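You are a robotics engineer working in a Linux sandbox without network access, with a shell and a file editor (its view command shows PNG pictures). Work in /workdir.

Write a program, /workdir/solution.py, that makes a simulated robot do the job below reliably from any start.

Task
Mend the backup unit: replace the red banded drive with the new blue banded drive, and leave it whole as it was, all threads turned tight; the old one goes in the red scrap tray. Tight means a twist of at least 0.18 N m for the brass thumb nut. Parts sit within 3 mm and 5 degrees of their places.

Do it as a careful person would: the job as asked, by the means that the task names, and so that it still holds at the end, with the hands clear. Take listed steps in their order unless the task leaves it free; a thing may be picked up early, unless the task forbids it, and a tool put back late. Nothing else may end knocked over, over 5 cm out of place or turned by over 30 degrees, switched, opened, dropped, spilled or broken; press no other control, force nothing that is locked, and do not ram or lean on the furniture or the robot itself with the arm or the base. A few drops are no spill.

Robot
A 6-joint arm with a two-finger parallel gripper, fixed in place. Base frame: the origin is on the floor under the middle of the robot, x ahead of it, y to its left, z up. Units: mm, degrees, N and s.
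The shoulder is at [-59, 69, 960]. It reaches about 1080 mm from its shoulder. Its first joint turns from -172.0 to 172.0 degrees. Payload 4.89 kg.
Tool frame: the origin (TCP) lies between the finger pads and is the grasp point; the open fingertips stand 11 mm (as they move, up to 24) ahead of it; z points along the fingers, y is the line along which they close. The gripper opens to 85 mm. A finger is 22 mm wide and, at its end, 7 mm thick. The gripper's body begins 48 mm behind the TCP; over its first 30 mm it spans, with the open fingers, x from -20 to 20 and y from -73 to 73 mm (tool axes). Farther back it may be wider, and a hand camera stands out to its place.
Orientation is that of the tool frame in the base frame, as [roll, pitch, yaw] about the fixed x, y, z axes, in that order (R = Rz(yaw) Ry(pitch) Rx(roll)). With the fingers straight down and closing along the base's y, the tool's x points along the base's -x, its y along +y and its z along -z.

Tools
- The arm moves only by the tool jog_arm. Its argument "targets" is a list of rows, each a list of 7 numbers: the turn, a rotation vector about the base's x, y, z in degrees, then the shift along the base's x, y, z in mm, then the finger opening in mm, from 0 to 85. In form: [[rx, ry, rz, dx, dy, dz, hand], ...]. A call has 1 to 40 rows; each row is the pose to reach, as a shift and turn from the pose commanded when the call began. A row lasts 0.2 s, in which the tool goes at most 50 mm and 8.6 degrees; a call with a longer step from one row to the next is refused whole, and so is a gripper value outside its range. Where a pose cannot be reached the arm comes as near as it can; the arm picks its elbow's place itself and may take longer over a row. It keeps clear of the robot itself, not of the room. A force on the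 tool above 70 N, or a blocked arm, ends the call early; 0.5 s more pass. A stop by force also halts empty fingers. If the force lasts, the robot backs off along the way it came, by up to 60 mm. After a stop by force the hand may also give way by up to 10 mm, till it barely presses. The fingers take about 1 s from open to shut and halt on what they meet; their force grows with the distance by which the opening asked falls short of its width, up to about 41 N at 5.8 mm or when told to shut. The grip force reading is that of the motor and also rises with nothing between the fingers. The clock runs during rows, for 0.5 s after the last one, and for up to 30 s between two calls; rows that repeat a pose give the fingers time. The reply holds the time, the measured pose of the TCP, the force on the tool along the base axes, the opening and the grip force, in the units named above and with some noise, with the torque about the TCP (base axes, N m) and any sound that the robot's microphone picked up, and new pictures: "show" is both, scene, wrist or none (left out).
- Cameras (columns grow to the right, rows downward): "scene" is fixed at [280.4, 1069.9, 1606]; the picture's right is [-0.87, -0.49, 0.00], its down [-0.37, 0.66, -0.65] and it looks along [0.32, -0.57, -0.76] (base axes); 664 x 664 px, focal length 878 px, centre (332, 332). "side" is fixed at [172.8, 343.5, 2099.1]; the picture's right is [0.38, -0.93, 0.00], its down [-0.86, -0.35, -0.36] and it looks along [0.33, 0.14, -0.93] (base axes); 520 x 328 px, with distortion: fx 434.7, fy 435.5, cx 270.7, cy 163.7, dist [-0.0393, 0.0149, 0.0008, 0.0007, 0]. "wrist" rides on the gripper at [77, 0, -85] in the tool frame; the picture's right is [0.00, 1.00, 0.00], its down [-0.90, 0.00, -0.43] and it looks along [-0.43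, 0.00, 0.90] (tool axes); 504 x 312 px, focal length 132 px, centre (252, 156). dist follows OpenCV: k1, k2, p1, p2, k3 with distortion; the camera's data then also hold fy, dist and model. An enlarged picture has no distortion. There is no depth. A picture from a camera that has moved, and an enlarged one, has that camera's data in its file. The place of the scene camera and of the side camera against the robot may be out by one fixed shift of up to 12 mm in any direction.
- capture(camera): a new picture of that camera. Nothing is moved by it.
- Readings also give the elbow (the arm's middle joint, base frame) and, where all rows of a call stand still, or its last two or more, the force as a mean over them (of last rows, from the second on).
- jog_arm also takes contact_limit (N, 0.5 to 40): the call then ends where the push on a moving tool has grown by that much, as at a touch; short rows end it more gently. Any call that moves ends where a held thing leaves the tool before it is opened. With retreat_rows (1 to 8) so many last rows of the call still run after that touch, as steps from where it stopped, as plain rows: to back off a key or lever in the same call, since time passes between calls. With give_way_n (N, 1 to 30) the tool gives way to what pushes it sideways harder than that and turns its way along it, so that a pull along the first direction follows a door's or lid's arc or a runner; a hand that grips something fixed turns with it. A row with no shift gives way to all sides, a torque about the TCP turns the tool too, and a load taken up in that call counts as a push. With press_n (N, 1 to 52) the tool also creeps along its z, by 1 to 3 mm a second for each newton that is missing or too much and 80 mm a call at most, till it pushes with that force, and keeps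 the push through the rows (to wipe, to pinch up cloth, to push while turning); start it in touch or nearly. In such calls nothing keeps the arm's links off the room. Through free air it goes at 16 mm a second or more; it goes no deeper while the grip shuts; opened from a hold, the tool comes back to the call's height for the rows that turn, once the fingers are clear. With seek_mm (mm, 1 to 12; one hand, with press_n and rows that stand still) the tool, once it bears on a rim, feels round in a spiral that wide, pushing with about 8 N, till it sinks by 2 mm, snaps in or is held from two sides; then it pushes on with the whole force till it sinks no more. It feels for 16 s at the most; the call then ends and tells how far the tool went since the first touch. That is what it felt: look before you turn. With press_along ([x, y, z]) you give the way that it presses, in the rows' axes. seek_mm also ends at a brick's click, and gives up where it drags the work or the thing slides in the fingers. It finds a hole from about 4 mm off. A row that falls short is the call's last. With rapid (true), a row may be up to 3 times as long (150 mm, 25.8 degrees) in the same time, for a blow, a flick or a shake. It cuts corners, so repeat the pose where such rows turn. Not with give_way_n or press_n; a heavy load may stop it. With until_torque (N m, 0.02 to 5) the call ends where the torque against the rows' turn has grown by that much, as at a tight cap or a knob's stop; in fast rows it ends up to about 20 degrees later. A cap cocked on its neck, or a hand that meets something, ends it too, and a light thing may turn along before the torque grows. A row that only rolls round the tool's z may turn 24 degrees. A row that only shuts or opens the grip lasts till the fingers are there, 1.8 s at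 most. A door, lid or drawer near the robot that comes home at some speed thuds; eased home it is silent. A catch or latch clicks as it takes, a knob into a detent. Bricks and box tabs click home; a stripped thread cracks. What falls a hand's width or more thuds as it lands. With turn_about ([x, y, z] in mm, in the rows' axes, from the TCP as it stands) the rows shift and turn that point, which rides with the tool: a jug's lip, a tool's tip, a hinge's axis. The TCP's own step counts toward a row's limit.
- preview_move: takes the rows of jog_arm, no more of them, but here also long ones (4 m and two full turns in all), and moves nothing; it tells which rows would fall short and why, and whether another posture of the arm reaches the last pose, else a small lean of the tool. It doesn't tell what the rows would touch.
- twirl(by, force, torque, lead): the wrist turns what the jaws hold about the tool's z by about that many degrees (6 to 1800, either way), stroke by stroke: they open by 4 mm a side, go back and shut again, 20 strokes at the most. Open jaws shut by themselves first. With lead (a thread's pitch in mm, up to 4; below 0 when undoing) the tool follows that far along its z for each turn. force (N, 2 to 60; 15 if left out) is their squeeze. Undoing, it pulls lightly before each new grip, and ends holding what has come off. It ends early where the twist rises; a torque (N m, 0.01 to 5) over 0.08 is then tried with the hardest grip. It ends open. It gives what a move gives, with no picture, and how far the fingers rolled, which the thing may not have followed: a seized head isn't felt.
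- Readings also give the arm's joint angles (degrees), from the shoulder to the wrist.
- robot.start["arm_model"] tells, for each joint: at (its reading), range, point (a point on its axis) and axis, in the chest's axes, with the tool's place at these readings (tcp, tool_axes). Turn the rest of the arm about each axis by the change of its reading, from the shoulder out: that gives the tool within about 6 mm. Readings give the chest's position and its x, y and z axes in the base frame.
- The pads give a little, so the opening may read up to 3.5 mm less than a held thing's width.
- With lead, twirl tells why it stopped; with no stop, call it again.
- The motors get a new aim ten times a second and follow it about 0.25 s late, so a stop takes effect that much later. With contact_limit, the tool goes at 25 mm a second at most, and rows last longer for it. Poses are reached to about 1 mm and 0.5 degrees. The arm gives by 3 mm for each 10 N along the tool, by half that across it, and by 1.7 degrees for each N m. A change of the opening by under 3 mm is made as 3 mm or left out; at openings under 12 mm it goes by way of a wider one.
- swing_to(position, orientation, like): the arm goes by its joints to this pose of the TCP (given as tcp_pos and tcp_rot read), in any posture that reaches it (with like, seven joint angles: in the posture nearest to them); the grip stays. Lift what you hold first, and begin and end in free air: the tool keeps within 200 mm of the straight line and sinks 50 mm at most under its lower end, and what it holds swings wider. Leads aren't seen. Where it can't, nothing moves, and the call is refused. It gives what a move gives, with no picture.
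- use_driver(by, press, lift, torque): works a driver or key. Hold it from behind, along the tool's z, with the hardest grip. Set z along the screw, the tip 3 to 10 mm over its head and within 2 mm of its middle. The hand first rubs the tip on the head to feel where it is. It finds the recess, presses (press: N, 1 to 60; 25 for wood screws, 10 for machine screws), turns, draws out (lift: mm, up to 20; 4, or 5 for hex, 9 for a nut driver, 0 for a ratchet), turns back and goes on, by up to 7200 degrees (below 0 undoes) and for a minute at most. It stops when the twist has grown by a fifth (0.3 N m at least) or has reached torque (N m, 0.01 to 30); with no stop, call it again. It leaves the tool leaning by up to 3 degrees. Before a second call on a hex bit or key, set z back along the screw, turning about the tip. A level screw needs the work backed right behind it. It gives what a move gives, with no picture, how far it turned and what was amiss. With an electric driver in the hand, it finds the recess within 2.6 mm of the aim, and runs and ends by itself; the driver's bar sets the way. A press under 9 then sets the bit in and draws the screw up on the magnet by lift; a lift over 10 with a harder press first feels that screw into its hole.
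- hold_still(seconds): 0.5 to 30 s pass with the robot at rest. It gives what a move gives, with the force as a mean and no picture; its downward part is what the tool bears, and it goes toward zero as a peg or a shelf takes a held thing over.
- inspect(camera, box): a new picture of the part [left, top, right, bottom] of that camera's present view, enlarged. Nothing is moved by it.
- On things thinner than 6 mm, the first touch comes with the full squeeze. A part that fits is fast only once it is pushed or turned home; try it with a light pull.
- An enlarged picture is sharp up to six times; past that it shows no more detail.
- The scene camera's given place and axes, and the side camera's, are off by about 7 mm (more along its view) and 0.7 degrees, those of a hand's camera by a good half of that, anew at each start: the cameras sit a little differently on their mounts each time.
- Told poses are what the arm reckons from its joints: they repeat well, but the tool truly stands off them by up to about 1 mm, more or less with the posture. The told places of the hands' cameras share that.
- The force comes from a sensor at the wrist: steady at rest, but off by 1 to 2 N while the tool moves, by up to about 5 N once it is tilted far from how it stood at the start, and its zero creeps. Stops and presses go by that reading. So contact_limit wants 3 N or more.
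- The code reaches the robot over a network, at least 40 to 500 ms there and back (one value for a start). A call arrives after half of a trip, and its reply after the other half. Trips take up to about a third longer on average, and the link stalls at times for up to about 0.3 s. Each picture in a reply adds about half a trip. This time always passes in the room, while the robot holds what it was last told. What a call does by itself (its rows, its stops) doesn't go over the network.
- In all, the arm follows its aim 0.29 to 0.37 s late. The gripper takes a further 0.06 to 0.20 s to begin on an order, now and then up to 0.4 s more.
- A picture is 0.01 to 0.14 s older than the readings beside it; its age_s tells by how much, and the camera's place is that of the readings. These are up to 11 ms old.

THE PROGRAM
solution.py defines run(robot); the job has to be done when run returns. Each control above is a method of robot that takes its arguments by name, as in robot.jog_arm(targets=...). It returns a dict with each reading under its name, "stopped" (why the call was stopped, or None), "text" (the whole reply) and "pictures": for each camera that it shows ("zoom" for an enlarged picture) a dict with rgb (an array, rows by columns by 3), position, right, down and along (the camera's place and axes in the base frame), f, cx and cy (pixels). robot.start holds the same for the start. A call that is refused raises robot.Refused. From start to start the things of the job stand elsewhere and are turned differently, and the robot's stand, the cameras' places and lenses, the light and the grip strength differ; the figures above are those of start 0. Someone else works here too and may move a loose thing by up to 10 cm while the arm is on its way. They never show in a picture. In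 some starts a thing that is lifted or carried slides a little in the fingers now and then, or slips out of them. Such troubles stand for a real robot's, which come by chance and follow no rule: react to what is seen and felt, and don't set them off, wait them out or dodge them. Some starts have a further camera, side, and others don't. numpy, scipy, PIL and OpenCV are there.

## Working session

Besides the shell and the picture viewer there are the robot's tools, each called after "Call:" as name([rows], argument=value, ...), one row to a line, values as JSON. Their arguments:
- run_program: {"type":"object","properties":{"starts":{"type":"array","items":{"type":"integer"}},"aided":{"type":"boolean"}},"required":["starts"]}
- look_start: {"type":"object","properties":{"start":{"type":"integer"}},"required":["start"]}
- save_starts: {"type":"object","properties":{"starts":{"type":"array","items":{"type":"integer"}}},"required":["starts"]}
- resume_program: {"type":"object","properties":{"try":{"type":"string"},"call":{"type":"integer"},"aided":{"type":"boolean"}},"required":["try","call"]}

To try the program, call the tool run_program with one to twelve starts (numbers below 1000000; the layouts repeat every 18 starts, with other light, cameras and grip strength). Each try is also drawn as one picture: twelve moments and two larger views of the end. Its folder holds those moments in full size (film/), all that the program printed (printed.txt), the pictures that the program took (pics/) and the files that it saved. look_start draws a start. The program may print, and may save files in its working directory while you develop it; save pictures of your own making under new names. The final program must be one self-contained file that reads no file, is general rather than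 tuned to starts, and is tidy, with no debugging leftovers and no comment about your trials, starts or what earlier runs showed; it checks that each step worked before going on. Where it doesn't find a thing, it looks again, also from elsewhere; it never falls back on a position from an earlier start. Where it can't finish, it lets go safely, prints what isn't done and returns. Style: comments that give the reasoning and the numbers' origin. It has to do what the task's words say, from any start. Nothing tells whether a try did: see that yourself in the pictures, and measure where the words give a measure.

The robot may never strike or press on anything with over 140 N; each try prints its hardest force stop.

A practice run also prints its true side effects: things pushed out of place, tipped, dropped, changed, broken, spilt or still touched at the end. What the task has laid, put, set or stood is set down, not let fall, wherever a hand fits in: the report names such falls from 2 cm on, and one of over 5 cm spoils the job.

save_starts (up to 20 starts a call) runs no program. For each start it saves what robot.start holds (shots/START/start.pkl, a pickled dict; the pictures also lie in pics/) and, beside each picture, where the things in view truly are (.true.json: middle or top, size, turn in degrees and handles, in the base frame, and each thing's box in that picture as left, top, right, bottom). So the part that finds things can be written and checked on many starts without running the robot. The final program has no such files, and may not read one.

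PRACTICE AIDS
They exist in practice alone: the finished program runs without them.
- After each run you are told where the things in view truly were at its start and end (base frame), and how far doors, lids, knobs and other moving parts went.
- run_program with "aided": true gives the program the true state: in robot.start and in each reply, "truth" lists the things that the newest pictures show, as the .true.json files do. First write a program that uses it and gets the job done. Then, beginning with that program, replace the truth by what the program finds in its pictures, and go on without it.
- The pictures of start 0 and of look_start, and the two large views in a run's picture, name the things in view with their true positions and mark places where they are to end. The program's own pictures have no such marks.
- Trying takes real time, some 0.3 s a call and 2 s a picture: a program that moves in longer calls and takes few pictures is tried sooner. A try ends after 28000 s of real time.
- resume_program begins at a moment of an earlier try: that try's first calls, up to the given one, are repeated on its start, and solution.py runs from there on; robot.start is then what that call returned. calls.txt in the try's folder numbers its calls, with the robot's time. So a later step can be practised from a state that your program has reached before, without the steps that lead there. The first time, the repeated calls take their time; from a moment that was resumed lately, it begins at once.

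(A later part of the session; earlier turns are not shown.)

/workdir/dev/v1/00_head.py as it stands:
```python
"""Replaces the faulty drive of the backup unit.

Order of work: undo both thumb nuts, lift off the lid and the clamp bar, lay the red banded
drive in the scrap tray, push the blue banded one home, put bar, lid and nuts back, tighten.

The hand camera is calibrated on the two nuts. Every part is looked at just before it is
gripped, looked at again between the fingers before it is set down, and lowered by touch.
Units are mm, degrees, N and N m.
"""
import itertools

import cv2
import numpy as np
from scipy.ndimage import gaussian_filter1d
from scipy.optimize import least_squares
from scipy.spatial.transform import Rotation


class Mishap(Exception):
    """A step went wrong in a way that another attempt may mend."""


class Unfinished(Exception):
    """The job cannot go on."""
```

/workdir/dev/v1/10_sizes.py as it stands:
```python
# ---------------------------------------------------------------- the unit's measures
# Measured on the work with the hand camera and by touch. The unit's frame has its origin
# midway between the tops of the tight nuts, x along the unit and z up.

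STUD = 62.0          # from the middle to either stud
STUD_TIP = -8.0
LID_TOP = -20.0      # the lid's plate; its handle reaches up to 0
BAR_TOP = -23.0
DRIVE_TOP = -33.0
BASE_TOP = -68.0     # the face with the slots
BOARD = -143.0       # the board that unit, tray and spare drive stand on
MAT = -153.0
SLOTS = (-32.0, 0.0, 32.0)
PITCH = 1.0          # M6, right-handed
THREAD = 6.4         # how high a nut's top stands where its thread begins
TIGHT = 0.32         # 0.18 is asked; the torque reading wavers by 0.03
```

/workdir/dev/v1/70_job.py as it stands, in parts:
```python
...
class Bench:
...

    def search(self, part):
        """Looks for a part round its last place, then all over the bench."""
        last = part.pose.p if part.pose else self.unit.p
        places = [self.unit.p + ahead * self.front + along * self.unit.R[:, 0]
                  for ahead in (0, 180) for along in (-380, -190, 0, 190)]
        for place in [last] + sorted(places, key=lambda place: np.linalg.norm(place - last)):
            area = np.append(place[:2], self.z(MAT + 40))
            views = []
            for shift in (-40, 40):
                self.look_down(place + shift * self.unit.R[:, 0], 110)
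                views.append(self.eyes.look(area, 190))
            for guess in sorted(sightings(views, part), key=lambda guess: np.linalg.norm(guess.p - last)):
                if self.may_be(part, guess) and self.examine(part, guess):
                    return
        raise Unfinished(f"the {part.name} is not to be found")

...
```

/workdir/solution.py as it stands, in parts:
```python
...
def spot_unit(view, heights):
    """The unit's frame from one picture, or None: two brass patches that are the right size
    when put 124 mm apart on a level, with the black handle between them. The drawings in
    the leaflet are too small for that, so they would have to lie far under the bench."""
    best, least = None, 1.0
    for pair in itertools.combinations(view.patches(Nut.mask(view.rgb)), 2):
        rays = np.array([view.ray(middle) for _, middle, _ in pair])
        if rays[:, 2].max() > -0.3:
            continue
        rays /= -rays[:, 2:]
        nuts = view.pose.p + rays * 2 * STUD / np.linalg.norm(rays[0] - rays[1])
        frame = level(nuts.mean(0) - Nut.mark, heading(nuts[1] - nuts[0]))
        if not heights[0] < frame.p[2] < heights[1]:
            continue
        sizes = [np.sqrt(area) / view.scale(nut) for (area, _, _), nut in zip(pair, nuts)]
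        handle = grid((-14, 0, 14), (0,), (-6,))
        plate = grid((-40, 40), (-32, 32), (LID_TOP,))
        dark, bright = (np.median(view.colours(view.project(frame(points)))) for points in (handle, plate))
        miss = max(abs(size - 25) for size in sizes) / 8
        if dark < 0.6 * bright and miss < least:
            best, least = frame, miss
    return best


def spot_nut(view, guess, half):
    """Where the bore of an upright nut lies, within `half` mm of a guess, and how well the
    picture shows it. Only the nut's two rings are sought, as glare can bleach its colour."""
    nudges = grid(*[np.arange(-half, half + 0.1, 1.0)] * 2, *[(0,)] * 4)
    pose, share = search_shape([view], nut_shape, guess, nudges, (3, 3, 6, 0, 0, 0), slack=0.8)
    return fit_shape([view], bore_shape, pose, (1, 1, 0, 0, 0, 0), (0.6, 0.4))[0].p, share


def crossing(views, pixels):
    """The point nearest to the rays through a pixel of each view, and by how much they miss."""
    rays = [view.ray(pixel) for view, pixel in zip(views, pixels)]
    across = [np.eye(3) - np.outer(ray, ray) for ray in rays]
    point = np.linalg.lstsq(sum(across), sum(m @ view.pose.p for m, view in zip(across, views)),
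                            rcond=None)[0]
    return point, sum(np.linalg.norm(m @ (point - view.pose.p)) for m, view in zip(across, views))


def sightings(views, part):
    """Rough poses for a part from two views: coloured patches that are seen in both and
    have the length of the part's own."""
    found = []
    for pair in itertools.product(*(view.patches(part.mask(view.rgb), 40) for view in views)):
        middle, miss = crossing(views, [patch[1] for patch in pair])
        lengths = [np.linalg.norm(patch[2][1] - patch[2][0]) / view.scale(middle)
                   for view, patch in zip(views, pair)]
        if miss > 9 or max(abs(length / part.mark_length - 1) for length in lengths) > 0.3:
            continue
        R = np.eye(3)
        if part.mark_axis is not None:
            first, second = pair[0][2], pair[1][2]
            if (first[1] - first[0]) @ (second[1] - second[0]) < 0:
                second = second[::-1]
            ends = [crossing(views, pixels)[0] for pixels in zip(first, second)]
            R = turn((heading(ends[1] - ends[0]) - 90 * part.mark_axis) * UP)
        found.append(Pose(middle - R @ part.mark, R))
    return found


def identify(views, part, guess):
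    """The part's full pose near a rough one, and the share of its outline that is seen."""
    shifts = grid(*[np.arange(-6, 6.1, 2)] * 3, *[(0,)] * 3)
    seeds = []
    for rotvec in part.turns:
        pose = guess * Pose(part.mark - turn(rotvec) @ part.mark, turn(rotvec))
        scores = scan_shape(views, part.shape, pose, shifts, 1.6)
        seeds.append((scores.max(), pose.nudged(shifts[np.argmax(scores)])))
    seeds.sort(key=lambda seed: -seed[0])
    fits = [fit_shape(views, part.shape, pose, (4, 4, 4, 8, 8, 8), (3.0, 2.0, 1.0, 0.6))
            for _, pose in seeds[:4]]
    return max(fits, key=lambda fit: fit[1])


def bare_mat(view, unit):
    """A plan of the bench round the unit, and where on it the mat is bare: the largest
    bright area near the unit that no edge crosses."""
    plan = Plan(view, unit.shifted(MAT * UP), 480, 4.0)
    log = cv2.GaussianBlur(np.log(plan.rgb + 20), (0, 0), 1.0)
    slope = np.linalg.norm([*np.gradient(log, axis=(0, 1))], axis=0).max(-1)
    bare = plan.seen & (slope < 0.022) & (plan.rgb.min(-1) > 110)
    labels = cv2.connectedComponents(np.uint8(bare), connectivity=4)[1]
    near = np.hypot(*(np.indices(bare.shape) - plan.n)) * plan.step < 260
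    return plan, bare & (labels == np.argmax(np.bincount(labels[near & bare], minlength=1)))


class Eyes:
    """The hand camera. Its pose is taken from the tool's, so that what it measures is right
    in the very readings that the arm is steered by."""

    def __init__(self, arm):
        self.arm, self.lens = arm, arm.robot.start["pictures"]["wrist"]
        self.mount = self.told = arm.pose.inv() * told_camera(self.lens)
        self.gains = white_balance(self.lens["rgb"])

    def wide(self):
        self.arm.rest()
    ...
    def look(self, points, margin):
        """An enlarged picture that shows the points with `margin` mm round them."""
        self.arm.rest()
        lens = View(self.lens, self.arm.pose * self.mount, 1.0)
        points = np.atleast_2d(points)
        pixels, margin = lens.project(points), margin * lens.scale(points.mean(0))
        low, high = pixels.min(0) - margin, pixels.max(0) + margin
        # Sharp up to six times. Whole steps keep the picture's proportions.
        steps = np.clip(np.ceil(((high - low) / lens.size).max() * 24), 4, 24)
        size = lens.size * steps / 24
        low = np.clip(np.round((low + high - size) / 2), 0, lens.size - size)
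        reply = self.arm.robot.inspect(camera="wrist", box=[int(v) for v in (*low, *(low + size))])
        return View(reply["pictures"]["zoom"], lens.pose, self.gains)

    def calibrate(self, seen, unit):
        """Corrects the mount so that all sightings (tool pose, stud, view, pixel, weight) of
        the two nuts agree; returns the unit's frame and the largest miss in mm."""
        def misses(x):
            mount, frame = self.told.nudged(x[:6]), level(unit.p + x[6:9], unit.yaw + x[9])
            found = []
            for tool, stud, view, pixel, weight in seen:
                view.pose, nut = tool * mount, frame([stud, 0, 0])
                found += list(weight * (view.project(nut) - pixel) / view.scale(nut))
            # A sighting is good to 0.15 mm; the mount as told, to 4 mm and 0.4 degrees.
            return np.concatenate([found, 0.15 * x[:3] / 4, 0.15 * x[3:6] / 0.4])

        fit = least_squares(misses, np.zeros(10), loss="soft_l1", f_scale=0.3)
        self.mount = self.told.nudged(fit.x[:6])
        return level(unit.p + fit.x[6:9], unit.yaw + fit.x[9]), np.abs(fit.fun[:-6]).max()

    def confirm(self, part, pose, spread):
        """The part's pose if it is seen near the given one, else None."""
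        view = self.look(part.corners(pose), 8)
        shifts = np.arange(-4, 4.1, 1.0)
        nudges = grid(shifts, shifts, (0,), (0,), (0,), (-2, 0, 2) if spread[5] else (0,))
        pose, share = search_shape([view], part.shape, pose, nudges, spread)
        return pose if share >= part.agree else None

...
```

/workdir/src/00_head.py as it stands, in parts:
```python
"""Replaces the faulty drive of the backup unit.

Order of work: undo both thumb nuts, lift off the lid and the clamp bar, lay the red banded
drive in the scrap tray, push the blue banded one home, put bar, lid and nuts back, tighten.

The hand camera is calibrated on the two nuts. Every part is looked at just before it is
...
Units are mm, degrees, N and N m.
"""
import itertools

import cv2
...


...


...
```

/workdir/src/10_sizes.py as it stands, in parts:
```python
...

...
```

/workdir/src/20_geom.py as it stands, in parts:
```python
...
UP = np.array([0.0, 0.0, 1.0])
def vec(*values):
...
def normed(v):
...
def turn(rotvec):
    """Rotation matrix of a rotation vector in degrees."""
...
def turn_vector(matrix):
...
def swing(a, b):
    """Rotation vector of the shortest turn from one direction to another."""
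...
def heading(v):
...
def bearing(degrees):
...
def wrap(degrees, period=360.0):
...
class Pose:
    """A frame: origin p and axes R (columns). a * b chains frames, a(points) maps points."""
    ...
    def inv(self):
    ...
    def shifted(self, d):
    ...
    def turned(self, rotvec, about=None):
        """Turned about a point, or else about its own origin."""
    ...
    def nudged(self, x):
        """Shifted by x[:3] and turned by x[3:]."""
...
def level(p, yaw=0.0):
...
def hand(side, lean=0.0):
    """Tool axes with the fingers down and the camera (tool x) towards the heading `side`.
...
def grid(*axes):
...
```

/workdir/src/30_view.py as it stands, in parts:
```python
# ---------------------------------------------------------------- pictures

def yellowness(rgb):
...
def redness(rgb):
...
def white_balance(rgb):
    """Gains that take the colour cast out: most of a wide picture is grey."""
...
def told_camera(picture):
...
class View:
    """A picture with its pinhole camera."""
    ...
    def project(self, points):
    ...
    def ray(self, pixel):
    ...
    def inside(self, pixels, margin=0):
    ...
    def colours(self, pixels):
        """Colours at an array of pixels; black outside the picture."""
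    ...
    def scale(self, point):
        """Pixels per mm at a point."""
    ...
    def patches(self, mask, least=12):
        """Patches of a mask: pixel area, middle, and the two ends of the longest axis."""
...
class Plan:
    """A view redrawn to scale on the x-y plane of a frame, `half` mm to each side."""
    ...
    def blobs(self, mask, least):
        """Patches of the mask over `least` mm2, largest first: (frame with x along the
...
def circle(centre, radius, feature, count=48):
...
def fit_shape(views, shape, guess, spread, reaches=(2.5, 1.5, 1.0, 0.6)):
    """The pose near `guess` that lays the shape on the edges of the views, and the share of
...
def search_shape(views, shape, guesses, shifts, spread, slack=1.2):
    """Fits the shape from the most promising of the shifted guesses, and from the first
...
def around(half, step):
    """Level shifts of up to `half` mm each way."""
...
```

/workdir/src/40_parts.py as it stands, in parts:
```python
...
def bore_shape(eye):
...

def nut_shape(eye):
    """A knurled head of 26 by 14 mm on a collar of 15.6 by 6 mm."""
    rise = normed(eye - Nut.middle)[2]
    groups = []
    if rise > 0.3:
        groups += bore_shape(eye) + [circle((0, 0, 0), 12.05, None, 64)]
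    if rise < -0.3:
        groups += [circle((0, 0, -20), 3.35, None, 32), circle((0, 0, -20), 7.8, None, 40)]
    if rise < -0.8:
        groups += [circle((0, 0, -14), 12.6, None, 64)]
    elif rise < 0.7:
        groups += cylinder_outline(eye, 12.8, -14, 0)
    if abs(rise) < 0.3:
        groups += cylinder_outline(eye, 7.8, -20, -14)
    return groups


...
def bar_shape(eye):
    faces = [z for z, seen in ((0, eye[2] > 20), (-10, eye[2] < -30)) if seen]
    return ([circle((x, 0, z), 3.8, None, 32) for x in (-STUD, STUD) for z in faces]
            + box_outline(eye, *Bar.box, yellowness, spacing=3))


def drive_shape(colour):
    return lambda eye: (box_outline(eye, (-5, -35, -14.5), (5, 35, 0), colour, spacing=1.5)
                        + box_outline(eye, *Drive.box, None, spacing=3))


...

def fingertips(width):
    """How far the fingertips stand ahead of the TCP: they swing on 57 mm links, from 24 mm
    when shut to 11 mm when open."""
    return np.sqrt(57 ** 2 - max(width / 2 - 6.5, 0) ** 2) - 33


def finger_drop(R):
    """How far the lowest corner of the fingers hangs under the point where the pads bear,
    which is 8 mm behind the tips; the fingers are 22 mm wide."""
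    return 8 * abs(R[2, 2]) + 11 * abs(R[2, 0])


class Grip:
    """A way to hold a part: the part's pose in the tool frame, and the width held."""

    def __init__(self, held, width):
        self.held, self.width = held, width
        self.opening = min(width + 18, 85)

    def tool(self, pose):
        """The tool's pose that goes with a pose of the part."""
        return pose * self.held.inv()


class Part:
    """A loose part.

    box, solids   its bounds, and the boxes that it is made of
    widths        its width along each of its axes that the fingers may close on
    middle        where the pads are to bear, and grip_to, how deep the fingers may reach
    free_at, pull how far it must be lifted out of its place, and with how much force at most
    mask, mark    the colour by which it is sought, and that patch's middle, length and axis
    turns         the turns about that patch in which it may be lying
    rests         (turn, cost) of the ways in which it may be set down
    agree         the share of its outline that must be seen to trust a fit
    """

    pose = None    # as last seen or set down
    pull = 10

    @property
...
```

```bash
cd /workdir && python3 - <<'EOF'
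s = open('src/40_parts.py').read()
head = s[:s.index('def fingertips(width):')]
body = '''def fingertips(width):
    """How far the fingertips stand ahead of the TCP: they swing on 57 mm links, from 24 mm
    when shut to 11 mm when open."""
    return np.sqrt(57 ** 2 - max(width / 2 - 6.5, 0) ** 2) - 33


def finger_drop(R):
    """How far the lowest corner of the fingers hangs under the point where the pads bear,
    which is 8 mm behind the tips; the fingers are 22 mm wide."""
    return 8 * abs(R[2, 2]) + 11 * abs(R[2, 0])


class Grip:
    """A way to hold a part: the part's pose in the tool frame, and the width held."""

    def __init__(self, held, width):
        self.held, self.width = held, width
        self.opening = min(width + 18, 85)
        self.pads = vec(0, 0, fingertips(width) - 8)

    def tool(self, pose):
        """The tool's pose that goes with a pose of the part."""
        return pose * self.held.inv()


class Part:
    """A loose part. Each kind has:

    solids         the boxes that it is made of
    widths         its width along each axis that the fingers may close on, the best first
    middle         where the pads are to bear
    free_at, pull  how far it is lifted out of its place, and with how much force at most
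    shape, agree   its outline, and the share of that which must be seen to trust a fit
    mask           the colour patch by which it is sought
    mark, ...      that patch's middle and length, and the part's axis that it runs along
    turns          the turns about that patch in which it may be lying
    rests          (turn, cost) of the ways to set it down, in the unit's axes
    """

    pose = None   # None while it is in the fingers or lost
    last = None   # its pose when it was last seen or held
    pull, gap, twin_cost = 10, 1.5, 15
    play = (3, 0.5, 5, 0.5, 5, 0.5)   # between the pads it can only slide and swivel
    rests = [((0, 0, 0), 0)]

    def corners(self, pose):
        return pose(np.concatenate([corners(*solid) for solid in self.solids]))

    def underside(self, pose):
        """The height that the fingers must stay `gap` mm over."""
        return self.corners(pose)[:, 2].min()

    def twins(self, pose):
        """The poses in which the part looks the same."""
        return [pose, pose * level((0, 0, 0), 180)]

    def goals(self, pose, cost=0):
        """(pose, cost) of the ways to fill a place; best the same way round as before."""
        return [(twin, cost + self.twin_cost * (k > 0)) for k, twin in enumerate(self.twins(pose))]

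    def resting(self, place, R):
        """The pose with these axes in which the part stands on a place."""
        points = self.corners(Pose(R=R))
        low, high = points.min(0), points.max(0)
        return Pose(place - np.append((low + high)[:2] / 2, low[2]), R)

    def grasp(self, pose, axis, lean):
        """The tool's pose for closing on the part along one of its axes."""
        across, width = pose.R[:, axis], self.widths[axis]
        R = hand(heading(across) + 90, lean)
        R = turn(swing(R[:, 1], across)) @ R
        pads = pose(self.middle)
        drop = finger_drop(R) + (width / 2 + 7) * abs(across[2])
        pads[2] = max(pads[2], self.underside(pose) + self.gap + drop)
        return Pose(pads - (fingertips(width) - 8) * R[:, 2], R)

    def grips(self):
        """(grip, cost) of the ways to take the part as it now lies."""
        return [(Grip(self.grasp(pose, axis, lean).inv() * self.pose, width), 12 * (rank > 0))
                for pose in self.twins(self.pose)
                for rank, (axis, width) in enumerate(self.widths.items()) if abs(pose.R[2, axis]) < 0.7
                for lean in range(-45, 46, 5)]

    def let_down(self, grip, pose):
        """The tool's way from where the part first bears to where it is let go."""
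        return [grip.tool(pose)]


class Nut(Part):
    name = "thumb nut"
    solids = [((-13, -13, -14), (13, 13, 0)), ((-8, -8, -20), (8, 8, -14))]
    widths, middle, gap, free_at, twin_cost = {1: 26, 2: 20}, vec(0, 0, -9), 3, 16, 0
    shape, agree = staticmethod(nut_shape), 0.6
    play = (0.3, 0.5, 5, 0.5, 3, 0.1)   # one view hardly tells a shift from a drop
    mark, mark_length, mark_axis = vec(0, 0, -7), 29, None
    # At 47 degrees it rests on the rims of head and collar.
    turns = [(180, 0, 0)] + [tilt * bearing(way) for tilt in (20, 47, 90) for way in range(0, 360, 20)]
    # Turning it over takes two quarter turns, with a rest on its side between them.
    rests = [((0, 0, 0), 0), ((-90, 0, 0), 20), ((0, -90, 0), 22), ((0, 90, 0), 26), ((90, 0, 0), 26)]

    @staticmethod
    def mask(rgb):
        return (yellowness(rgb) > 0.22) & (redness(rgb) < 0.35)

    def twins(self, pose):
        # The first of them has its x level.
        level_x = pose * level((0, 0, 0), heading(pose.R[2]) + 90) if 1 < pose.tilt < 179 else pose
        return [level_x * level((0, 0, 0), yaw) for yaw in range(0, 360, 30)]


class Lid(Part):
    name = "lid"
    solids = [((-80, -48, -48), (80, 48, 0)), ((-23, -7, 0), (23, 7, 20))]
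    widths, middle, free_at = {1: 14, 0: 46}, vec(0, 0, 9), 66
    shape, agree = staticmethod(lid_shape), 0.45
    mark, mark_length, mark_axis = vec(0, 0, 12), 48, 0
    turns = grid(range(-30, 31, 10), range(-30, 31, 10), range(-12, 13, 4))

    @staticmethod
    def mask(rgb):
        """The handle: narrow, and much darker than what is round it."""
        grey = rgb.max(-1)
        return grey < 0.55 * cv2.morphologyEx(grey, cv2.MORPH_CLOSE, np.ones((35, 35)))

    def underside(self, pose):
        return pose.p[2]


class Bar(Part):
    name = "clamp bar"
    solids = [((-72, -9, -10), (72, 9, 0))]
    widths, middle, free_at = {1: 18, 2: 10}, vec(0, 0, -5), 31
    shape, agree, mask = staticmethod(bar_shape), 0.55, staticmethod(Nut.mask)
    mark, mark_length, mark_axis = vec(0, 0, -5), 144, 0
    turns = grid((-30, 0, 30, 90), range(-9, 10, 3), range(-4, 5, 2))
    # From its side it is turned half way, and drops flat when it is let go.
    rests = [((0, 0, 0), 0), ((45, 0, 0), 20), ((-45, 0, 0), 20)]

    def twins(self, pose):
        return super().twins(pose) + super().twins(pose * Pose((0, 0, -10), turn([180, 0, 0])))


class Drive(Part):
    solids = [((-5, -35, -100), (5, 35, 0))]
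    widths, middle, pull, agree = {1: 70, 0: 10}, vec(0, 0, -20), 22, 0.4
    mark, mark_length, mark_axis = vec(0, 0, -6), 70, 1
    turns = [turn_vector(turn(yaw * UP) @ turn([0, tip, 0]))
             for yaw in (-4, 0, 4) for tip in range(-180, 180, 6)]

    def __init__(self, name, colour, free_at):
        self.name, self.colour, self.free_at = name, colour, free_at
        self.shape = drive_shape(colour)

    def mask(self, rgb):
        return self.colour(rgb) > 0.33

    def slanted(self, place, ways):
        """Goals for laying the drive flat on a place, with its foot towards one of the ways.
        The hand cannot lie that low, so the foot may have to be set down at a slant."""
        goals = []
        for way, slope in grid(ways, (0, 15, 30, 45, 60)):
            pose = Pose(R=turn(way * UP) @ turn([0, slope - 90, 0]))
            pose = pose.shifted(place + 50 * bearing(way) - pose([-5, 0, -100]))
            goals += [(twin, slope / 5) for twin in self.twins(pose)]
        return goals

    def let_down(self, grip, pose):
        """From a slant the head is lowered round the foot, while the drive swivels between
        the pads, until the fingers are 3 mm over the floor."""
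        tool = grip.tool(pose)
        foot = min(pose([[-5, 0, -100], [5, 0, -100]]), key=lambda edge: edge[2])
        pads = tool(grip.pads) - foot
        length, lowest = np.linalg.norm(pads), finger_drop(tool.R) + 3
        if pose.tilt < 20 or pads[2] < lowest + 2:
            return [tool]
        slopes = np.linspace(np.arcsin(pads[2] / length), np.arcsin(lowest / length), 18)
        return [tool.shifted(length * (np.sin(s) * UP + np.cos(s) * bearing(heading(pads))) - pads)
                for s in slopes]


'''
head = head.replace('*Bar.box', '*Bar.solids[0]').replace('*Drive.box', '*Drive.solids[0]')
open('src/40_parts.py','w').write(head + body)
EOF
cat > src/50_arm.py <<'EOF'
# ---------------------------------------------------------------- the arm

def line(start, goal, step, twist=None):
    """Poses from start to goal, at most `step` mm and 8 degrees apart. `twist` picks the
    way round for the turn about the tool's own axis."""
    tip = swing(start.R[:, 2], goal.R[:, 2])
    roll = heading(((turn(tip) @ start.R).T @ goal.R)[:, 0])
    if twist is not None:
        roll = twist + wrap(roll - twist)
    count = int(max(np.linalg.norm(goal.p - start.p) / step, np.hypot(np.linalg.norm(tip), roll) / 8)) + 1
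    return [Pose(start.p + k * (goal.p - start.p), turn(k * tip) @ start.R @ turn(k * roll * UP))
            for k in np.arange(1, count + 1) / count]


class Arm:
    """Moves the tool, and keeps the newest readings. `load` is the part in the fingers and
    `hold` the grip on it."""

    def __init__(self, robot):
        self.robot, self.load, self.hold, self.opening = robot, None, None, 85.0
        self.note(robot.start)
        model = robot.start["arm_model"]
        points, axes, tcp = vec(*model["point"]), vec(*model["axis"]), vec(*model["tcp"])
        self.base = points[0] + robot.start["chest position"]
        self.offset = (tcp - points[0]) @ axes[1]      # of the wrist, beside the arm's plane
        self.link = (points[5] - tcp) @ axes[5]        # between the wrist's joints
        self.wrist = (tcp - points[5]) @ axes[6]       # from the wrist to the TCP
        bones = np.cross(points[[3, 4]] - points[[1, 3]], axes[1])
        # In its last few mm the straight elbow makes the arm slow and inexact.
        self.span = np.linalg.norm(bones, axis=1).sum() - 7

    @property
    def load_pose(self):
        return self.pose * self.hold.held

    def note(self, reply):
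        rotation = Rotation.from_euler("xyz", reply["tcp_rot"], degrees=True)
        self.pose = Pose(reply["tcp_pos"], rotation.as_matrix())
        self.force = vec(*reply.get("mean force", reply["ft_force"]))
        self.torque = vec(*reply["ft_torque"])
        self.width, self.heard = reply["grip_width"], str(reply.get("heard"))
        # The pads give by up to 3.5 mm.
        if self.load and self.width < self.hold.width - 4:
            part, self.load = self.load, None
            part.last = self.load_pose
            raise Mishap(f"the {part.name} slipped out of the fingers")
        return reply

    def rest(self):
        """Lets the arm come to rest, so that the readings hold for the next picture."""
        self.note(self.robot.hold_still(seconds=0.5))

    def wrist_joints(self, pose):
        """The middles of the wrist's three joints, from the tool back to the forearm."""
        last = pose([0, 0, -self.wrist])
        aside = np.degrees(np.arcsin(min(self.offset / np.hypot(*(last - self.base)[:2]), 1)))
        across = bearing(heading(last - self.base) - aside + 90)
        middle = last - self.link * normed(np.cross(pose.R[:, 2], across))
        return np.array([last, middle, middle - self.offset * across])

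    def posture(self, pose):
        """How far upper arm and forearm must stretch for a pose, and the last joint's angle."""
        last, middle, first = self.wrist_joints(pose)
        return np.linalg.norm(first - self.base), -heading(pose.R.T @ (middle - last))

    def reaches(self, pose):
        stretch, roll = self.posture(pose)
        return stretch <= self.span and abs(roll) <= 168

    def within_reach(self, pose):
        """The pose, drawn towards the robot as far as needed."""
        inward = bearing(heading(self.base - pose.p))
        while self.posture(pose)[0] > self.span and (self.base - pose.p) @ inward > 300:
            pose = pose.shifted(2 * inward)
        return pose

    def follow(self, path, origin=None, **options):
        """Runs through the poses, a row each; False if a stop ended it. The rows count from
        `origin`, where the arm was last sent, or else from where it is."""
        origin = origin or self.pose
        for first in range(0, len(path), 40):
            rows, spin = [], np.zeros(3)
            for pose in path[first:first + 40]:
                before, spin = spin, turn_vector(pose.R @ origin.R.T)
                if spin @ before < -90 ** 2:  # go on past half a turn
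                    spin *= 1 - 360 / np.linalg.norm(spin)
                rows.append([float(v) for v in (*spin, *(pose.p - origin.p), self.opening)])
            if self.note(self.robot.jog_arm(targets=rows, **options))["stopped"]:
                return False
            origin = pose
        return True

    def go(self, goal):
        """A move through free air; slower with a part in the fingers."""
        twist = self.posture(goal)[1] - self.posture(self.pose)[1]
        path = [self.within_reach(pose) for pose in line(self.pose, goal, 28 if self.load else 42, twist)]
        if not self.follow(path + path[-1:]) or np.linalg.norm(self.pose.p - path[-1].p) > 8:
            raise Mishap("the arm did not get where it was sent")

    def settle(self, goal):
        """Each move ends up to 1 mm off, so the goal is sought up to three times."""
        for _ in range(3):
            self.go(goal)
            miss = self.pose.inv() * goal
            if np.hypot(*(self.pose.p - goal.p)[:2]) < 0.45 and np.abs(turn_vector(miss.R)).max() < 0.35:
                return

    def feel(self, goal, limit, step=5.0):
        """Moves until the force has changed by `limit`; True if the goal was reached."""
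        return self.follow(line(self.pose, self.within_reach(goal), step), contact_limit=limit)

    def grip(self, opening):
        self.opening, self.load = opening, None
        self.follow([self.pose])

    def rise_to(self, height):
        if self.pose.p[2] < height - 2:
            self.go(self.pose.shifted((height - self.pose.p[2]) * UP))

    def travel(self, goal, height):
        """To the goal by way of a safe TCP height."""
        self.rise_to(height)
        self.go(goal.shifted(max(height - goal.p[2], 0) * UP))
        if goal.p[2] < height - 1:
            self.go(goal)


@functools.cache
def hand_points(opening):
    """Points all over fingers, links, body and camera, in the tool frame."""
    tip, half = fingertips(opening), opening / 2
    outline = vec((11, half, tip - 38), (11, half, tip), (11, half + 7, tip), (11, half + 14, tip - 38),
                  (18, min(half + 45, 73), -42), (20, 73, -78), (38, 38, -100), (45, 45, -200))
    edge = np.concatenate([np.linspace(a, b, 6, endpoint=False) for a, b in zip(outline, outline[1:])])
    return np.concatenate([edge * (x, y, 1) for x in (-1, 0, 1) for y in (-1, 1)]
                          + [grid((-20, 0, 20), (-30, -15, 0, 15, 30), (-48,)),
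                             grid((-64, -42, 42, 64, 81, 98), (-20, 0, 20), (-75, -115))])


def distances(points, things):
    """Each point's distance from the nearest of the things (pose, box); negative inside."""
    local = np.array([(points - pose.p) @ pose.R for pose, _ in things])
    bounds = np.array([box for _, box in things], float)[:, :, None]
    beyond = np.maximum(bounds[:, 0] - local, local - bounds[:, 1])
    return (np.linalg.norm(np.maximum(beyond, 0), axis=2) + np.minimum(beyond.max(2), 0)).min(0)


EOF
sed -i 's/^import itertools$/import functools\nimport itertools/' src/00_head.py
cat > src/60_eyes.py <<'EOF'
# ---------------------------------------------------------------- seeing

def spot_unit(view, heights):
    """The unit's frame from one picture, or None: two brass patches that are the right size
    when put 124 mm apart on a level, with the black handle between them. The drawings in
    the leaflet are smaller than life and so seem to lie lower: the highest find is taken."""
    found = []
    for pair in itertools.combinations(view.patches(Nut.mask(view.rgb)), 2):
        rays = np.array([view.ray(middle) for _, middle, _ in pair])
        if rays[:, 2].max() > -0.3:
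            continue
        rays /= -rays[:, 2:]
        nuts = view.pose.p + rays * 2 * STUD / np.linalg.norm(rays[0] - rays[1])
        frame = level(nuts.mean(0) - Nut.mark, heading(nuts[1] - nuts[0]))
        if not heights[0] < frame.p[2] < heights[1]:
            continue
        sizes = [np.sqrt(area) / view.scale(nut) for (area, _, _), nut in zip(pair, nuts)]
        handle = grid((-14, 0, 14), (0,), (-6,))
        plate = grid((-40, 40), (-32, 32), (LID_TOP,))
        dark, bright = (np.median(view.colours(view.project(frame(points)))) for points in (handle, plate))
        if dark < 0.6 * bright and max(abs(size - 25) for size in sizes) < 8:
            found.append(frame)
    return max(found, key=lambda frame: frame.p[2], default=None)


def spot_nut(view, guess, half):
    """Where the bore of an upright nut lies, within `half` mm of a guess, and how well the
    picture shows it. Only the nut's two rings are sought, as glare can bleach its colour."""
    pose, share = search_shape([view], nut_top_shape, [guess], around(half, 1.0), (3, 3, 6, 0, 0, 0), 0.8)
    return fit_shape([view], bore_shape, pose, (1, 1, 0, 0, 0, 0), (0.6, 0.4))[0].p, share


def crossing(views, pixels):
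    """The point nearest to the rays through a pixel of each view, and by how much they miss."""
    rays = [view.ray(pixel) for view, pixel in zip(views, pixels)]
    across = [np.eye(3) - np.outer(ray, ray) for ray in rays]
    point = np.linalg.lstsq(sum(across), sum(m @ view.pose.p for m, view in zip(across, views)),
                            rcond=None)[0]
    return point, sum(np.linalg.norm(m @ (point - view.pose.p)) for m, view in zip(across, views))


def sightings(views, part):
    """Rough poses for a part from two views: coloured patches that are seen in both and
    have the length of the part's own."""
    found = []
    for pair in itertools.product(*(view.patches(part.mask(view.rgb), 40) for view in views)):
        middle, miss = crossing(views, [patch[1] for patch in pair])
        lengths = [np.linalg.norm(patch[2][1] - patch[2][0]) / view.scale(middle)
                   for view, patch in zip(views, pair)]
        if miss > 10 or max(abs(length / part.mark_length - 1) for length in lengths) > 0.33:
            continue
        R = np.eye(3)
        if part.mark_axis is not None:
            first, second = pair[0][2], pair[1][2]
            if (first[1] - first[0]) @ (second[1] - second[0]) < 0:
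                second = second[::-1]
            along = np.subtract(*(crossing(views, pixels)[0] for pixels in zip(first, second)))
            R = turn((heading(along) - 90 * part.mark_axis) * UP)
            if abs(along[2]) > 14:  # less may be the error of the crossing
                R = turn(swing(R[:, part.mark_axis], along)) @ R
        found.append(Pose(middle - R @ part.mark, R))
    return found


def identify(views, part, guess):
    """The part's full pose near a rough one, and the share of its outline that is seen."""
    guesses = [guess] + [guess * Pose().turned(rotvec, part.mark) for rotvec in part.turns]
    shifts = grid(*[np.arange(-6, 6.1, 2)] * 3)
    pose, share = search_shape(views, part.shape, guesses, shifts, (4, 4, 4, 8, 8, 8), 1.6)
    # Most often it rests on one of its faces, which fixes two of its turns.
    pose = part.twins(pose)[0]
    nearest = max(np.concatenate([pose.R.T, -pose.R.T]), key=lambda axis: axis[2])
    flat = pose.turned(swing(nearest, UP), pose(part.mark))
    flat, flat_share = fit_shape(views, part.shape, flat, (3, 3, 3, 0, 0, 3))
    return (flat, flat_share) if flat_share > share - 0.04 else (pose, share)


def bare_mat(view, unit):
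    """A plan of the bench round the unit, and where on it the mat is bare: the largest
    bright area near the unit that no edge crosses."""
    plan = Plan(view, unit.shifted(MAT * UP), 480, 4.0)
    log = cv2.GaussianBlur(np.log(plan.rgb + 20), (0, 0), 1.0)
    slope = np.linalg.norm([*np.gradient(log, axis=(0, 1))], axis=0).max(-1)
    bare = plan.seen & (slope < 0.022) & (plan.rgb.min(-1) > 110)
    labels = cv2.connectedComponents(np.uint8(bare), connectivity=4)[1]
    near = np.hypot(*(np.indices(bare.shape) - plan.n)) * plan.step < 260
    return plan, np.uint8(bare & (labels == np.argmax(np.bincount(labels[near & bare], minlength=1))))


class Eyes:
    """The hand camera. Its pose is taken from the tool's, so that what it measures is right
    in the very readings that the arm is steered by."""

    def __init__(self, arm):
        self.arm, self.lens = arm, arm.robot.start["pictures"]["wrist"]
        self.mount = self.told = arm.pose.inv() * told_camera(self.lens)
        self.gains = white_balance(self.lens["rgb"])

    def wide(self):
        self.arm.rest()
        picture = self.arm.robot.capture(camera="wrist")["pictures"]["wrist"]
        self.gains = white_balance(picture["rgb"])
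        return View(picture, self.arm.pose * self.mount, self.gains)

    def look(self, points, margin):
        """An enlarged picture that shows the points with `margin` mm round them."""
        self.arm.rest()
        lens = View(self.lens, self.arm.pose * self.mount, 1.0)
        points = np.atleast_2d(points)
        pixels, margin = lens.project(points), margin * lens.scale(points.mean(0))
        low, high = pixels.min(0) - margin, pixels.max(0) + margin
        # Sharp up to six times. Whole steps keep the picture's proportions.
        steps = np.clip(np.ceil(((high - low) / lens.size).max() * 24), 4, 24)
        size = lens.size * steps / 24
        low = np.clip(np.round((low + high - size) / 2), 0, lens.size - size)
        reply = self.arm.robot.inspect(camera="wrist", box=[int(v) for v in (*low, *(low + size))])
        return View(reply["pictures"]["zoom"], lens.pose, self.gains)

    def calibrate(self, seen, unit):
        """Corrects the mount so that all sightings (tool pose, stud, view, pixel, weight) of
        the two nuts agree; returns the unit's frame and the largest miss in mm."""
        def misses(x):
            mount, frame = self.told.nudged(x[:6]), level(unit.p + x[6:9], unit.yaw + x[9])
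            found = []
            for tool, stud, view, pixel, weight in seen:
                view.pose, nut = tool * mount, frame([stud, 0, 0])
                found += list(weight * (view.project(nut) - pixel) / view.scale(nut))
            # A sighting is good to 0.15 mm; the mount as told, to 4 mm and 0.4 degrees.
            return np.concatenate([found, 0.15 * x[:3] / 4, 0.15 * x[3:6] / 0.4])

        fit = least_squares(misses, np.zeros(10), loss="soft_l1", f_scale=0.3)
        self.mount = self.told.nudged(fit.x[:6])
        return level(unit.p + fit.x[6:9], unit.yaw + fit.x[9]), np.abs(fit.fun[:-6]).max()

    def confirm(self, part, pose, spread, shifts):
        """The part's pose if it is seen near the given one, else None."""
        view = self.look(part.corners(pose), 10)
        guesses = [pose.turned(yaw * UP) for yaw in ((0, -2, 2) if spread[5] else (0,))]
        pose, share = search_shape([view], part.shape, guesses, shifts, spread)
        return pose if share >= part.agree else None

    def in_hand(self):
        """Measures how the load sits between the fingers. Where it is not made out, the
        last measure stands."""
        arm, part = self.arm, self.arm.load
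        points = part.corners(arm.load_pose)
        view = self.look(np.concatenate([points, points - 12 * UP]), 4)
        # The fit is made in a frame at the pads, with y along the closing line and z up.
        across = arm.pose.R[:, 1]
        along = normed(np.cross(across, UP))
        frame = Pose(arm.pose(arm.hold.pads), np.array([along, across, np.cross(along, across)]).T)
        view.pose, pose = frame.inv() * view.pose, frame.inv() * arm.load_pose
        swivels = sorted(range(-16, 17, 2), key=abs)
        guesses = [pose.turned((0, swivel, 0), np.zeros(3)) for swivel in swivels]
        shifts = grid(np.arange(-7.5, 7.6, 1.5), (0,), np.arange(-21, 4, 1.5))
        pose, share = search_shape([view], part.shape, guesses, shifts, part.play)
        if share >= part.agree - 0.1:  # the fingers hide some of it
            arm.hold = Grip(arm.pose.inv() * frame * pose, arm.hold.width)


EOF
python3 - <<'EOF'
p='/workdir/src/40_parts.py'
s=open(p).read()
s=s.replace('''def nut_shape(eye):
''','''def nut_top_shape(eye):
    return bore_shape(eye) + [circle((0, 0, 0), 12.05, None, 64)]


def nut_shape(eye):
''').replace('groups += bore_shape(eye) + [circle((0, 0, 0), 12.05, None, 64)]','groups += nut_top_shape(eye)')
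open(p,'w').write(s)
EOF
python3 --version
```

```text
Python 3.13.15
```

```bash
cd /workdir && rm src/70_job.py && cat > src/70_bench.py <<'EOF'
# ---------------------------------------------------------------- handling parts

class Bench:
    """Finds, takes, carries and sets down parts."""

    def __init__(self, robot):
        self.robot, self.arm = robot, Arm(robot)
        self.eyes = Eyes(self.arm)
        self.nuts, self.lid, self.bar = [Nut(), Nut()], Lid(), Bar()
        self.old, self.new = Drive("red banded drive", redness, 70), Drive("blue banded drive", blueness, 36)
        self.parts = [self.lid, self.bar, *self.nuts, self.old, self.new]
        self.unit = self.slot = self.tray = self.stand = self.mat = None
        self.spots = {}

    def z(self, height):
        """The height in the base frame of one in the unit's."""
        return self.unit.p[2] + height

    def carrying_height(self, *tools):
        """The TCP height that leaves 15 mm between the unit and the hand with its load."""
        arm = self.arm
        points = hand_points(0)
        if arm.load:
            points = np.concatenate([points, arm.load.corners(arm.hold.held)])
        return self.z(15) - min((points @ tool.R[2]).min() for tool in tools)

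    def travel(self, goal):
        self.arm.travel(goal, self.carrying_height(self.arm.pose, *line(self.arm.pose, goal, 1000)))

    def look_down(self, point, height, side=90):
        """Puts the camera over a point, with the TCP at a height in the unit's frame."""
        side += self.unit.yaw
        place = np.append(point[:2], self.z(height)) - 65 * bearing(side)
        self.travel(self.arm.within_reach(Pose(place, hand(side))))

    # Finding a part that was moved or has fallen.

    def search(self, part):
        """Looks for a part round its last place, then all over the bench. Each place is
        seen from three sides, since the unit may hide the part and glare may bleach it."""
        last = part.last or self.unit

        def distance(point):
            return np.linalg.norm((point - last.p)[:2])

        first = self.unit(np.clip(self.unit.inv()(last.p), (-280, -20, 0), (280, 300, 0)))
        places = sorted(self.unit(grid(range(-280, 281, 140), (-20, 180), (0,))), key=distance)
        views, tried = [], []
        for place, offset in itertools.product([first] + places, ((-80, 50, 0), (80, 50, 0), (0, -70, 0))):
            self.look_down(place + self.unit.R @ offset, 110)
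            view = self.eyes.look(place + (MAT + 40) * UP, 170)
            guesses = [guess for earlier in views[-4:] for guess in sightings([earlier, view], part)]
            views.append(view)
            guesses.sort(key=lambda guess: distance(guess.p))
            for guess in guesses + [last] * (len(views) == 3):
                _, y, z = self.unit.inv()(guess(part.mark))
                new = all(np.linalg.norm(guess(part.mark) - point) > 8 for point in tried)
                if new and y > BACK and MAT - 12 < z < 70:
                    tried.append(guess(part.mark))
                    pose = self.examine(part, guess)
                    if pose:
                        return max(part.twins(pose), key=lambda twin: np.trace(last.R.T @ twin.R))
        raise Mishap(f"the {part.name} is not to be found")

    def examine(self, part, guess):
        """The part's pose from two close looks at what may be the part, or None."""
        views = []
        for offset in ((45, 15, 0), (-45, -15, 0)):
            self.look_down(guess.p + self.unit.R @ offset, max(guess.p[2] - self.z(0) + 70, 40))
            views.append(self.eyes.look(guess(part.mark), part.size))
        pose, share = identify(views, part, guess)
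        # The other nut and the drives that stay look the same.
        others = [nut.pose for nut in self.nuts if nut.pose]
        others += [self.unit * Pose([x, 0, DRIVE_TOP]) for x in SLOTS if x != self.slot and part is self.new]
        taken = any(np.linalg.norm(pose.p - other.p) < 12 and pose.R[:, 2] @ other.R[:, 2] > 0.8
                    for other in others)
        return pose if share >= part.agree and not taken else None

    # Choosing a grip.

    def obstacles(self, part):
        """What the hand must keep off while it handles a part, as (pose, box)."""
        boxes = [((-600, -600, MAT - 50), (600, 600, MAT)), ((-300, -180, MAT), (300, 70, BOARD)),
                 ((-600, -600, MAT), (600, BACK, 120)), ((-88, -56, MAT), (88, 56, BASE_TOP))]
        boxes += [((x - 6, -6, BASE_TOP), (x + 6, 6, STUD_TIP)) for x in (-STUD, STUD)]
        boxes += [((x - 5, -35, BASE_TOP), (x + 5, 35, DRIVE_TOP)) for x in SLOTS if x != self.slot]
        things = [(self.unit, box) for box in boxes]
        things += [(other.pose, box) for other in self.parts if other.pose and other is not part
                   for box in other.solids]
        if self.stand:
            things.append((self.stand, ((-11, -41, -100), (11, 41, -70))))
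        if self.tray:
            walls = ((69, -58, -26), (72, 58, 0)), ((-72, 55, -26), (72, 58, 0))
            things += [(self.tray.turned(yaw * UP), wall) for yaw in (0, 180) for wall in walls]
        return things

    def cost(self, part, grip, tool, things):
        """What speaks against holding a part with the tool so: leaning (more so with the camera
        underneath), turning the wrist, and lack of room. Infinite where the hand does not fit,
        or where the arm could not lift the part free."""
        arm, lean = self.arm, 180 - tool.tilt
        if lean > 50 or not (arm.reaches(tool) and arm.reaches(tool.shifted(part.free_at * UP))):
            return np.inf
        points = np.concatenate([hand_points(grip.width), hand_points(grip.opening)])
        room, low = distances(tool(points), things), points[:, 2] > grip.pads[2] - 8
        # The wrist's joints are about 60 mm in radius.
        tips, rest = room[low].min(), min(room[~low].min(), distances(arm.wrist_joints(tool), things).min() - 60)
        if tips < -1.5 or rest < 2:
            return np.inf
        return (lean / 8 + 3 * max(-tool.R[2, 0], 0) + max(4 - tips, 0) + max(10 - rest, 0)
                + abs(arm.posture(tool)[1] - arm.posture(arm.pose)[1]) / 150)

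    def choose(self, part, grips, goals):
        """The cheapest (grip, goal) from lists of (grip, cost) and (goal, cost), or None."""
        things, best, least = self.obstacles(part), None, np.inf
        for (grip, first), (goal, second) in itertools.product(sorted(grips, key=lambda grip: grip[1]), goals):
            if first + second < least:
                total = first + second + self.cost(part, grip, part.let_down(grip, goal)[-1], things)
                if total < least:
                    best, least = (grip, goal), total
        return best

    # Taking and carrying.

    def fetch(self, part, goals):
        """Takes a part so that it can be brought to one of the goals. One that has fallen may
        first have to be set down another way up."""
        for _ in range(4):
            if self.take(part, goals):
                return
            self.park()
        raise Mishap(f"the {part.name} cannot be turned the right way up")

    def take(self, part, goals):
        """Grips a part, wherever it now is, and lifts it; True if the grip suits a goal."""
        arm = self.arm
        pose = part.pose or self.search(part)
        part.pose, part.last = None, pose
        things = self.obstacles(part)
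        grips = [(grip, cost + self.cost(part, grip, grip.tool(pose), things)) for grip, cost in part.grips(pose)]
        direct = self.choose(part, grips, goals)
        plan = direct or self.choose(part, grips, self.rests(part))
        if not plan:
            raise Mishap(f"the hand cannot get at the {part.name}")
        grip = plan[0]
        pose = self.approach(part, pose, grip)
        tool = grip.tool(pose)
        arm.go(tool.shifted(22 * UP))
        if not arm.feel(tool, 8):
            raise Mishap(f"the fingers met something beside the {part.name}")
        # The pads square the part and bring it to their middle; along them it stays as seen.
        offset = (arm.pose.inv() * tool).p * (1, 0, 1)
        arm.grip(0)
        if abs(arm.width - grip.width) > 3:
            raise Mishap(f"the fingers did not close on the {part.name}")
        self.lift(part, Grip(grip.held.shifted(offset), grip.width))
        return bool(direct)

    def approach(self, part, pose, grip):
        """Brings the open hand over a part and returns the part's pose. It is looked at twice
        on the way down, since it may have been moved."""
        arm, tool = self.arm, grip.tool(pose)
        arm.opening = grip.opening
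        # Down to 105 mm over the mat, the fingertips pass above the tallest parked part.
        self.travel(arm.within_reach(tool.shifted(max(40, self.z(MAT + 105) - tool.p[2]) * UP)))
        tip = 3 * (abs(wrap(pose.tilt, 90)) > 1)   # on one of its faces it lies level
        for height in (25, None):
            pose = self.eyes.confirm(part, pose, (3, 3, 1, tip, tip, 3), around(4, 1.0))
            if not pose:
                raise Mishap(f"the {part.name} is not where it was")
            if height and not arm.feel(grip.tool(pose).shifted(height * UP), 8):
                raise Mishap(f"the hand met something over the {part.name}")
        return pose

    def lift(self, part, grip):
        """Draws the gripped part straight up until it is free, then up to carrying height."""
        arm, start = self.arm, self.arm.pose
        arm.load, arm.hold = part, grip
        if not any(arm.feel(start.shifted(part.free_at * UP), part.pull) for _ in range(2)):
            arm.feel(start, 6)
            self.release(None)
            raise Mishap(f"the {part.name} does not come free")
        arm.rise_to(self.carrying_height(arm.pose))
        self.eyes.in_hand()

    def bring(self, goals, lowest):
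        """Carries the load over the best of the goals, which is returned, and lowers it gently
        until its origin is at the height `lowest`, or 12 mm over the goal."""
        arm, part = self.arm, self.arm.load
        plan = self.choose(part, [(arm.hold, 0)], goals)
        if not plan:
            raise Mishap(f"the {part.name} cannot be brought to its place as it is held")
        target = plan[1]
        tool, gap = arm.hold.tool(target), max(lowest - target.p[2], 12)
        high = max(gap, min(self.carrying_height(tool) - tool.p[2], 75))
        self.travel(arm.within_reach(tool.shifted(high * UP)))
        self.eyes.in_hand()
        if not arm.feel(arm.hold.tool(target).shifted(gap * UP), 6):
            raise Mishap(f"something is in the way of the {part.name}")
        return target

    # Setting down.

    def touch_down(self, target):
        """Lowers the load straight down until it bears; returns how far over the target it
        then is. The force reading drifts in motion, so an early stop is tried again."""
        arm = self.arm

        def over():
            return arm.load_pose.p[2] - target.p[2]

        for _ in range(4):
            before = over()
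            arm.feel(arm.pose.shifted(-(before + 5) * UP), 4, step=2.5)
            if over() < 2.5:
                break
            if before - over() < 1.5:
                self.eyes.in_hand()   # it may have slid down between the pads
                break
        return over()

    def release(self, pose):
        """Lets go of the load, which stands in this pose if that is known, and draws the hand up."""
        arm, part = self.arm, self.arm.load
        part.pose, part.last = pose, arm.load_pose
        arm.grip(arm.hold.opening)
        arm.go(arm.pose.shifted(40 * UP))

    def set_down(self, goals):
        """Sets the load down on a floor."""
        arm, part = self.arm, self.arm.load
        target = self.bring(goals, 0)
        if self.touch_down(target) > 4:
            raise Mishap(f"something lies where the {part.name} is to go")
        way = part.let_down(arm.hold, arm.load_pose)
        if len(way) > 1:
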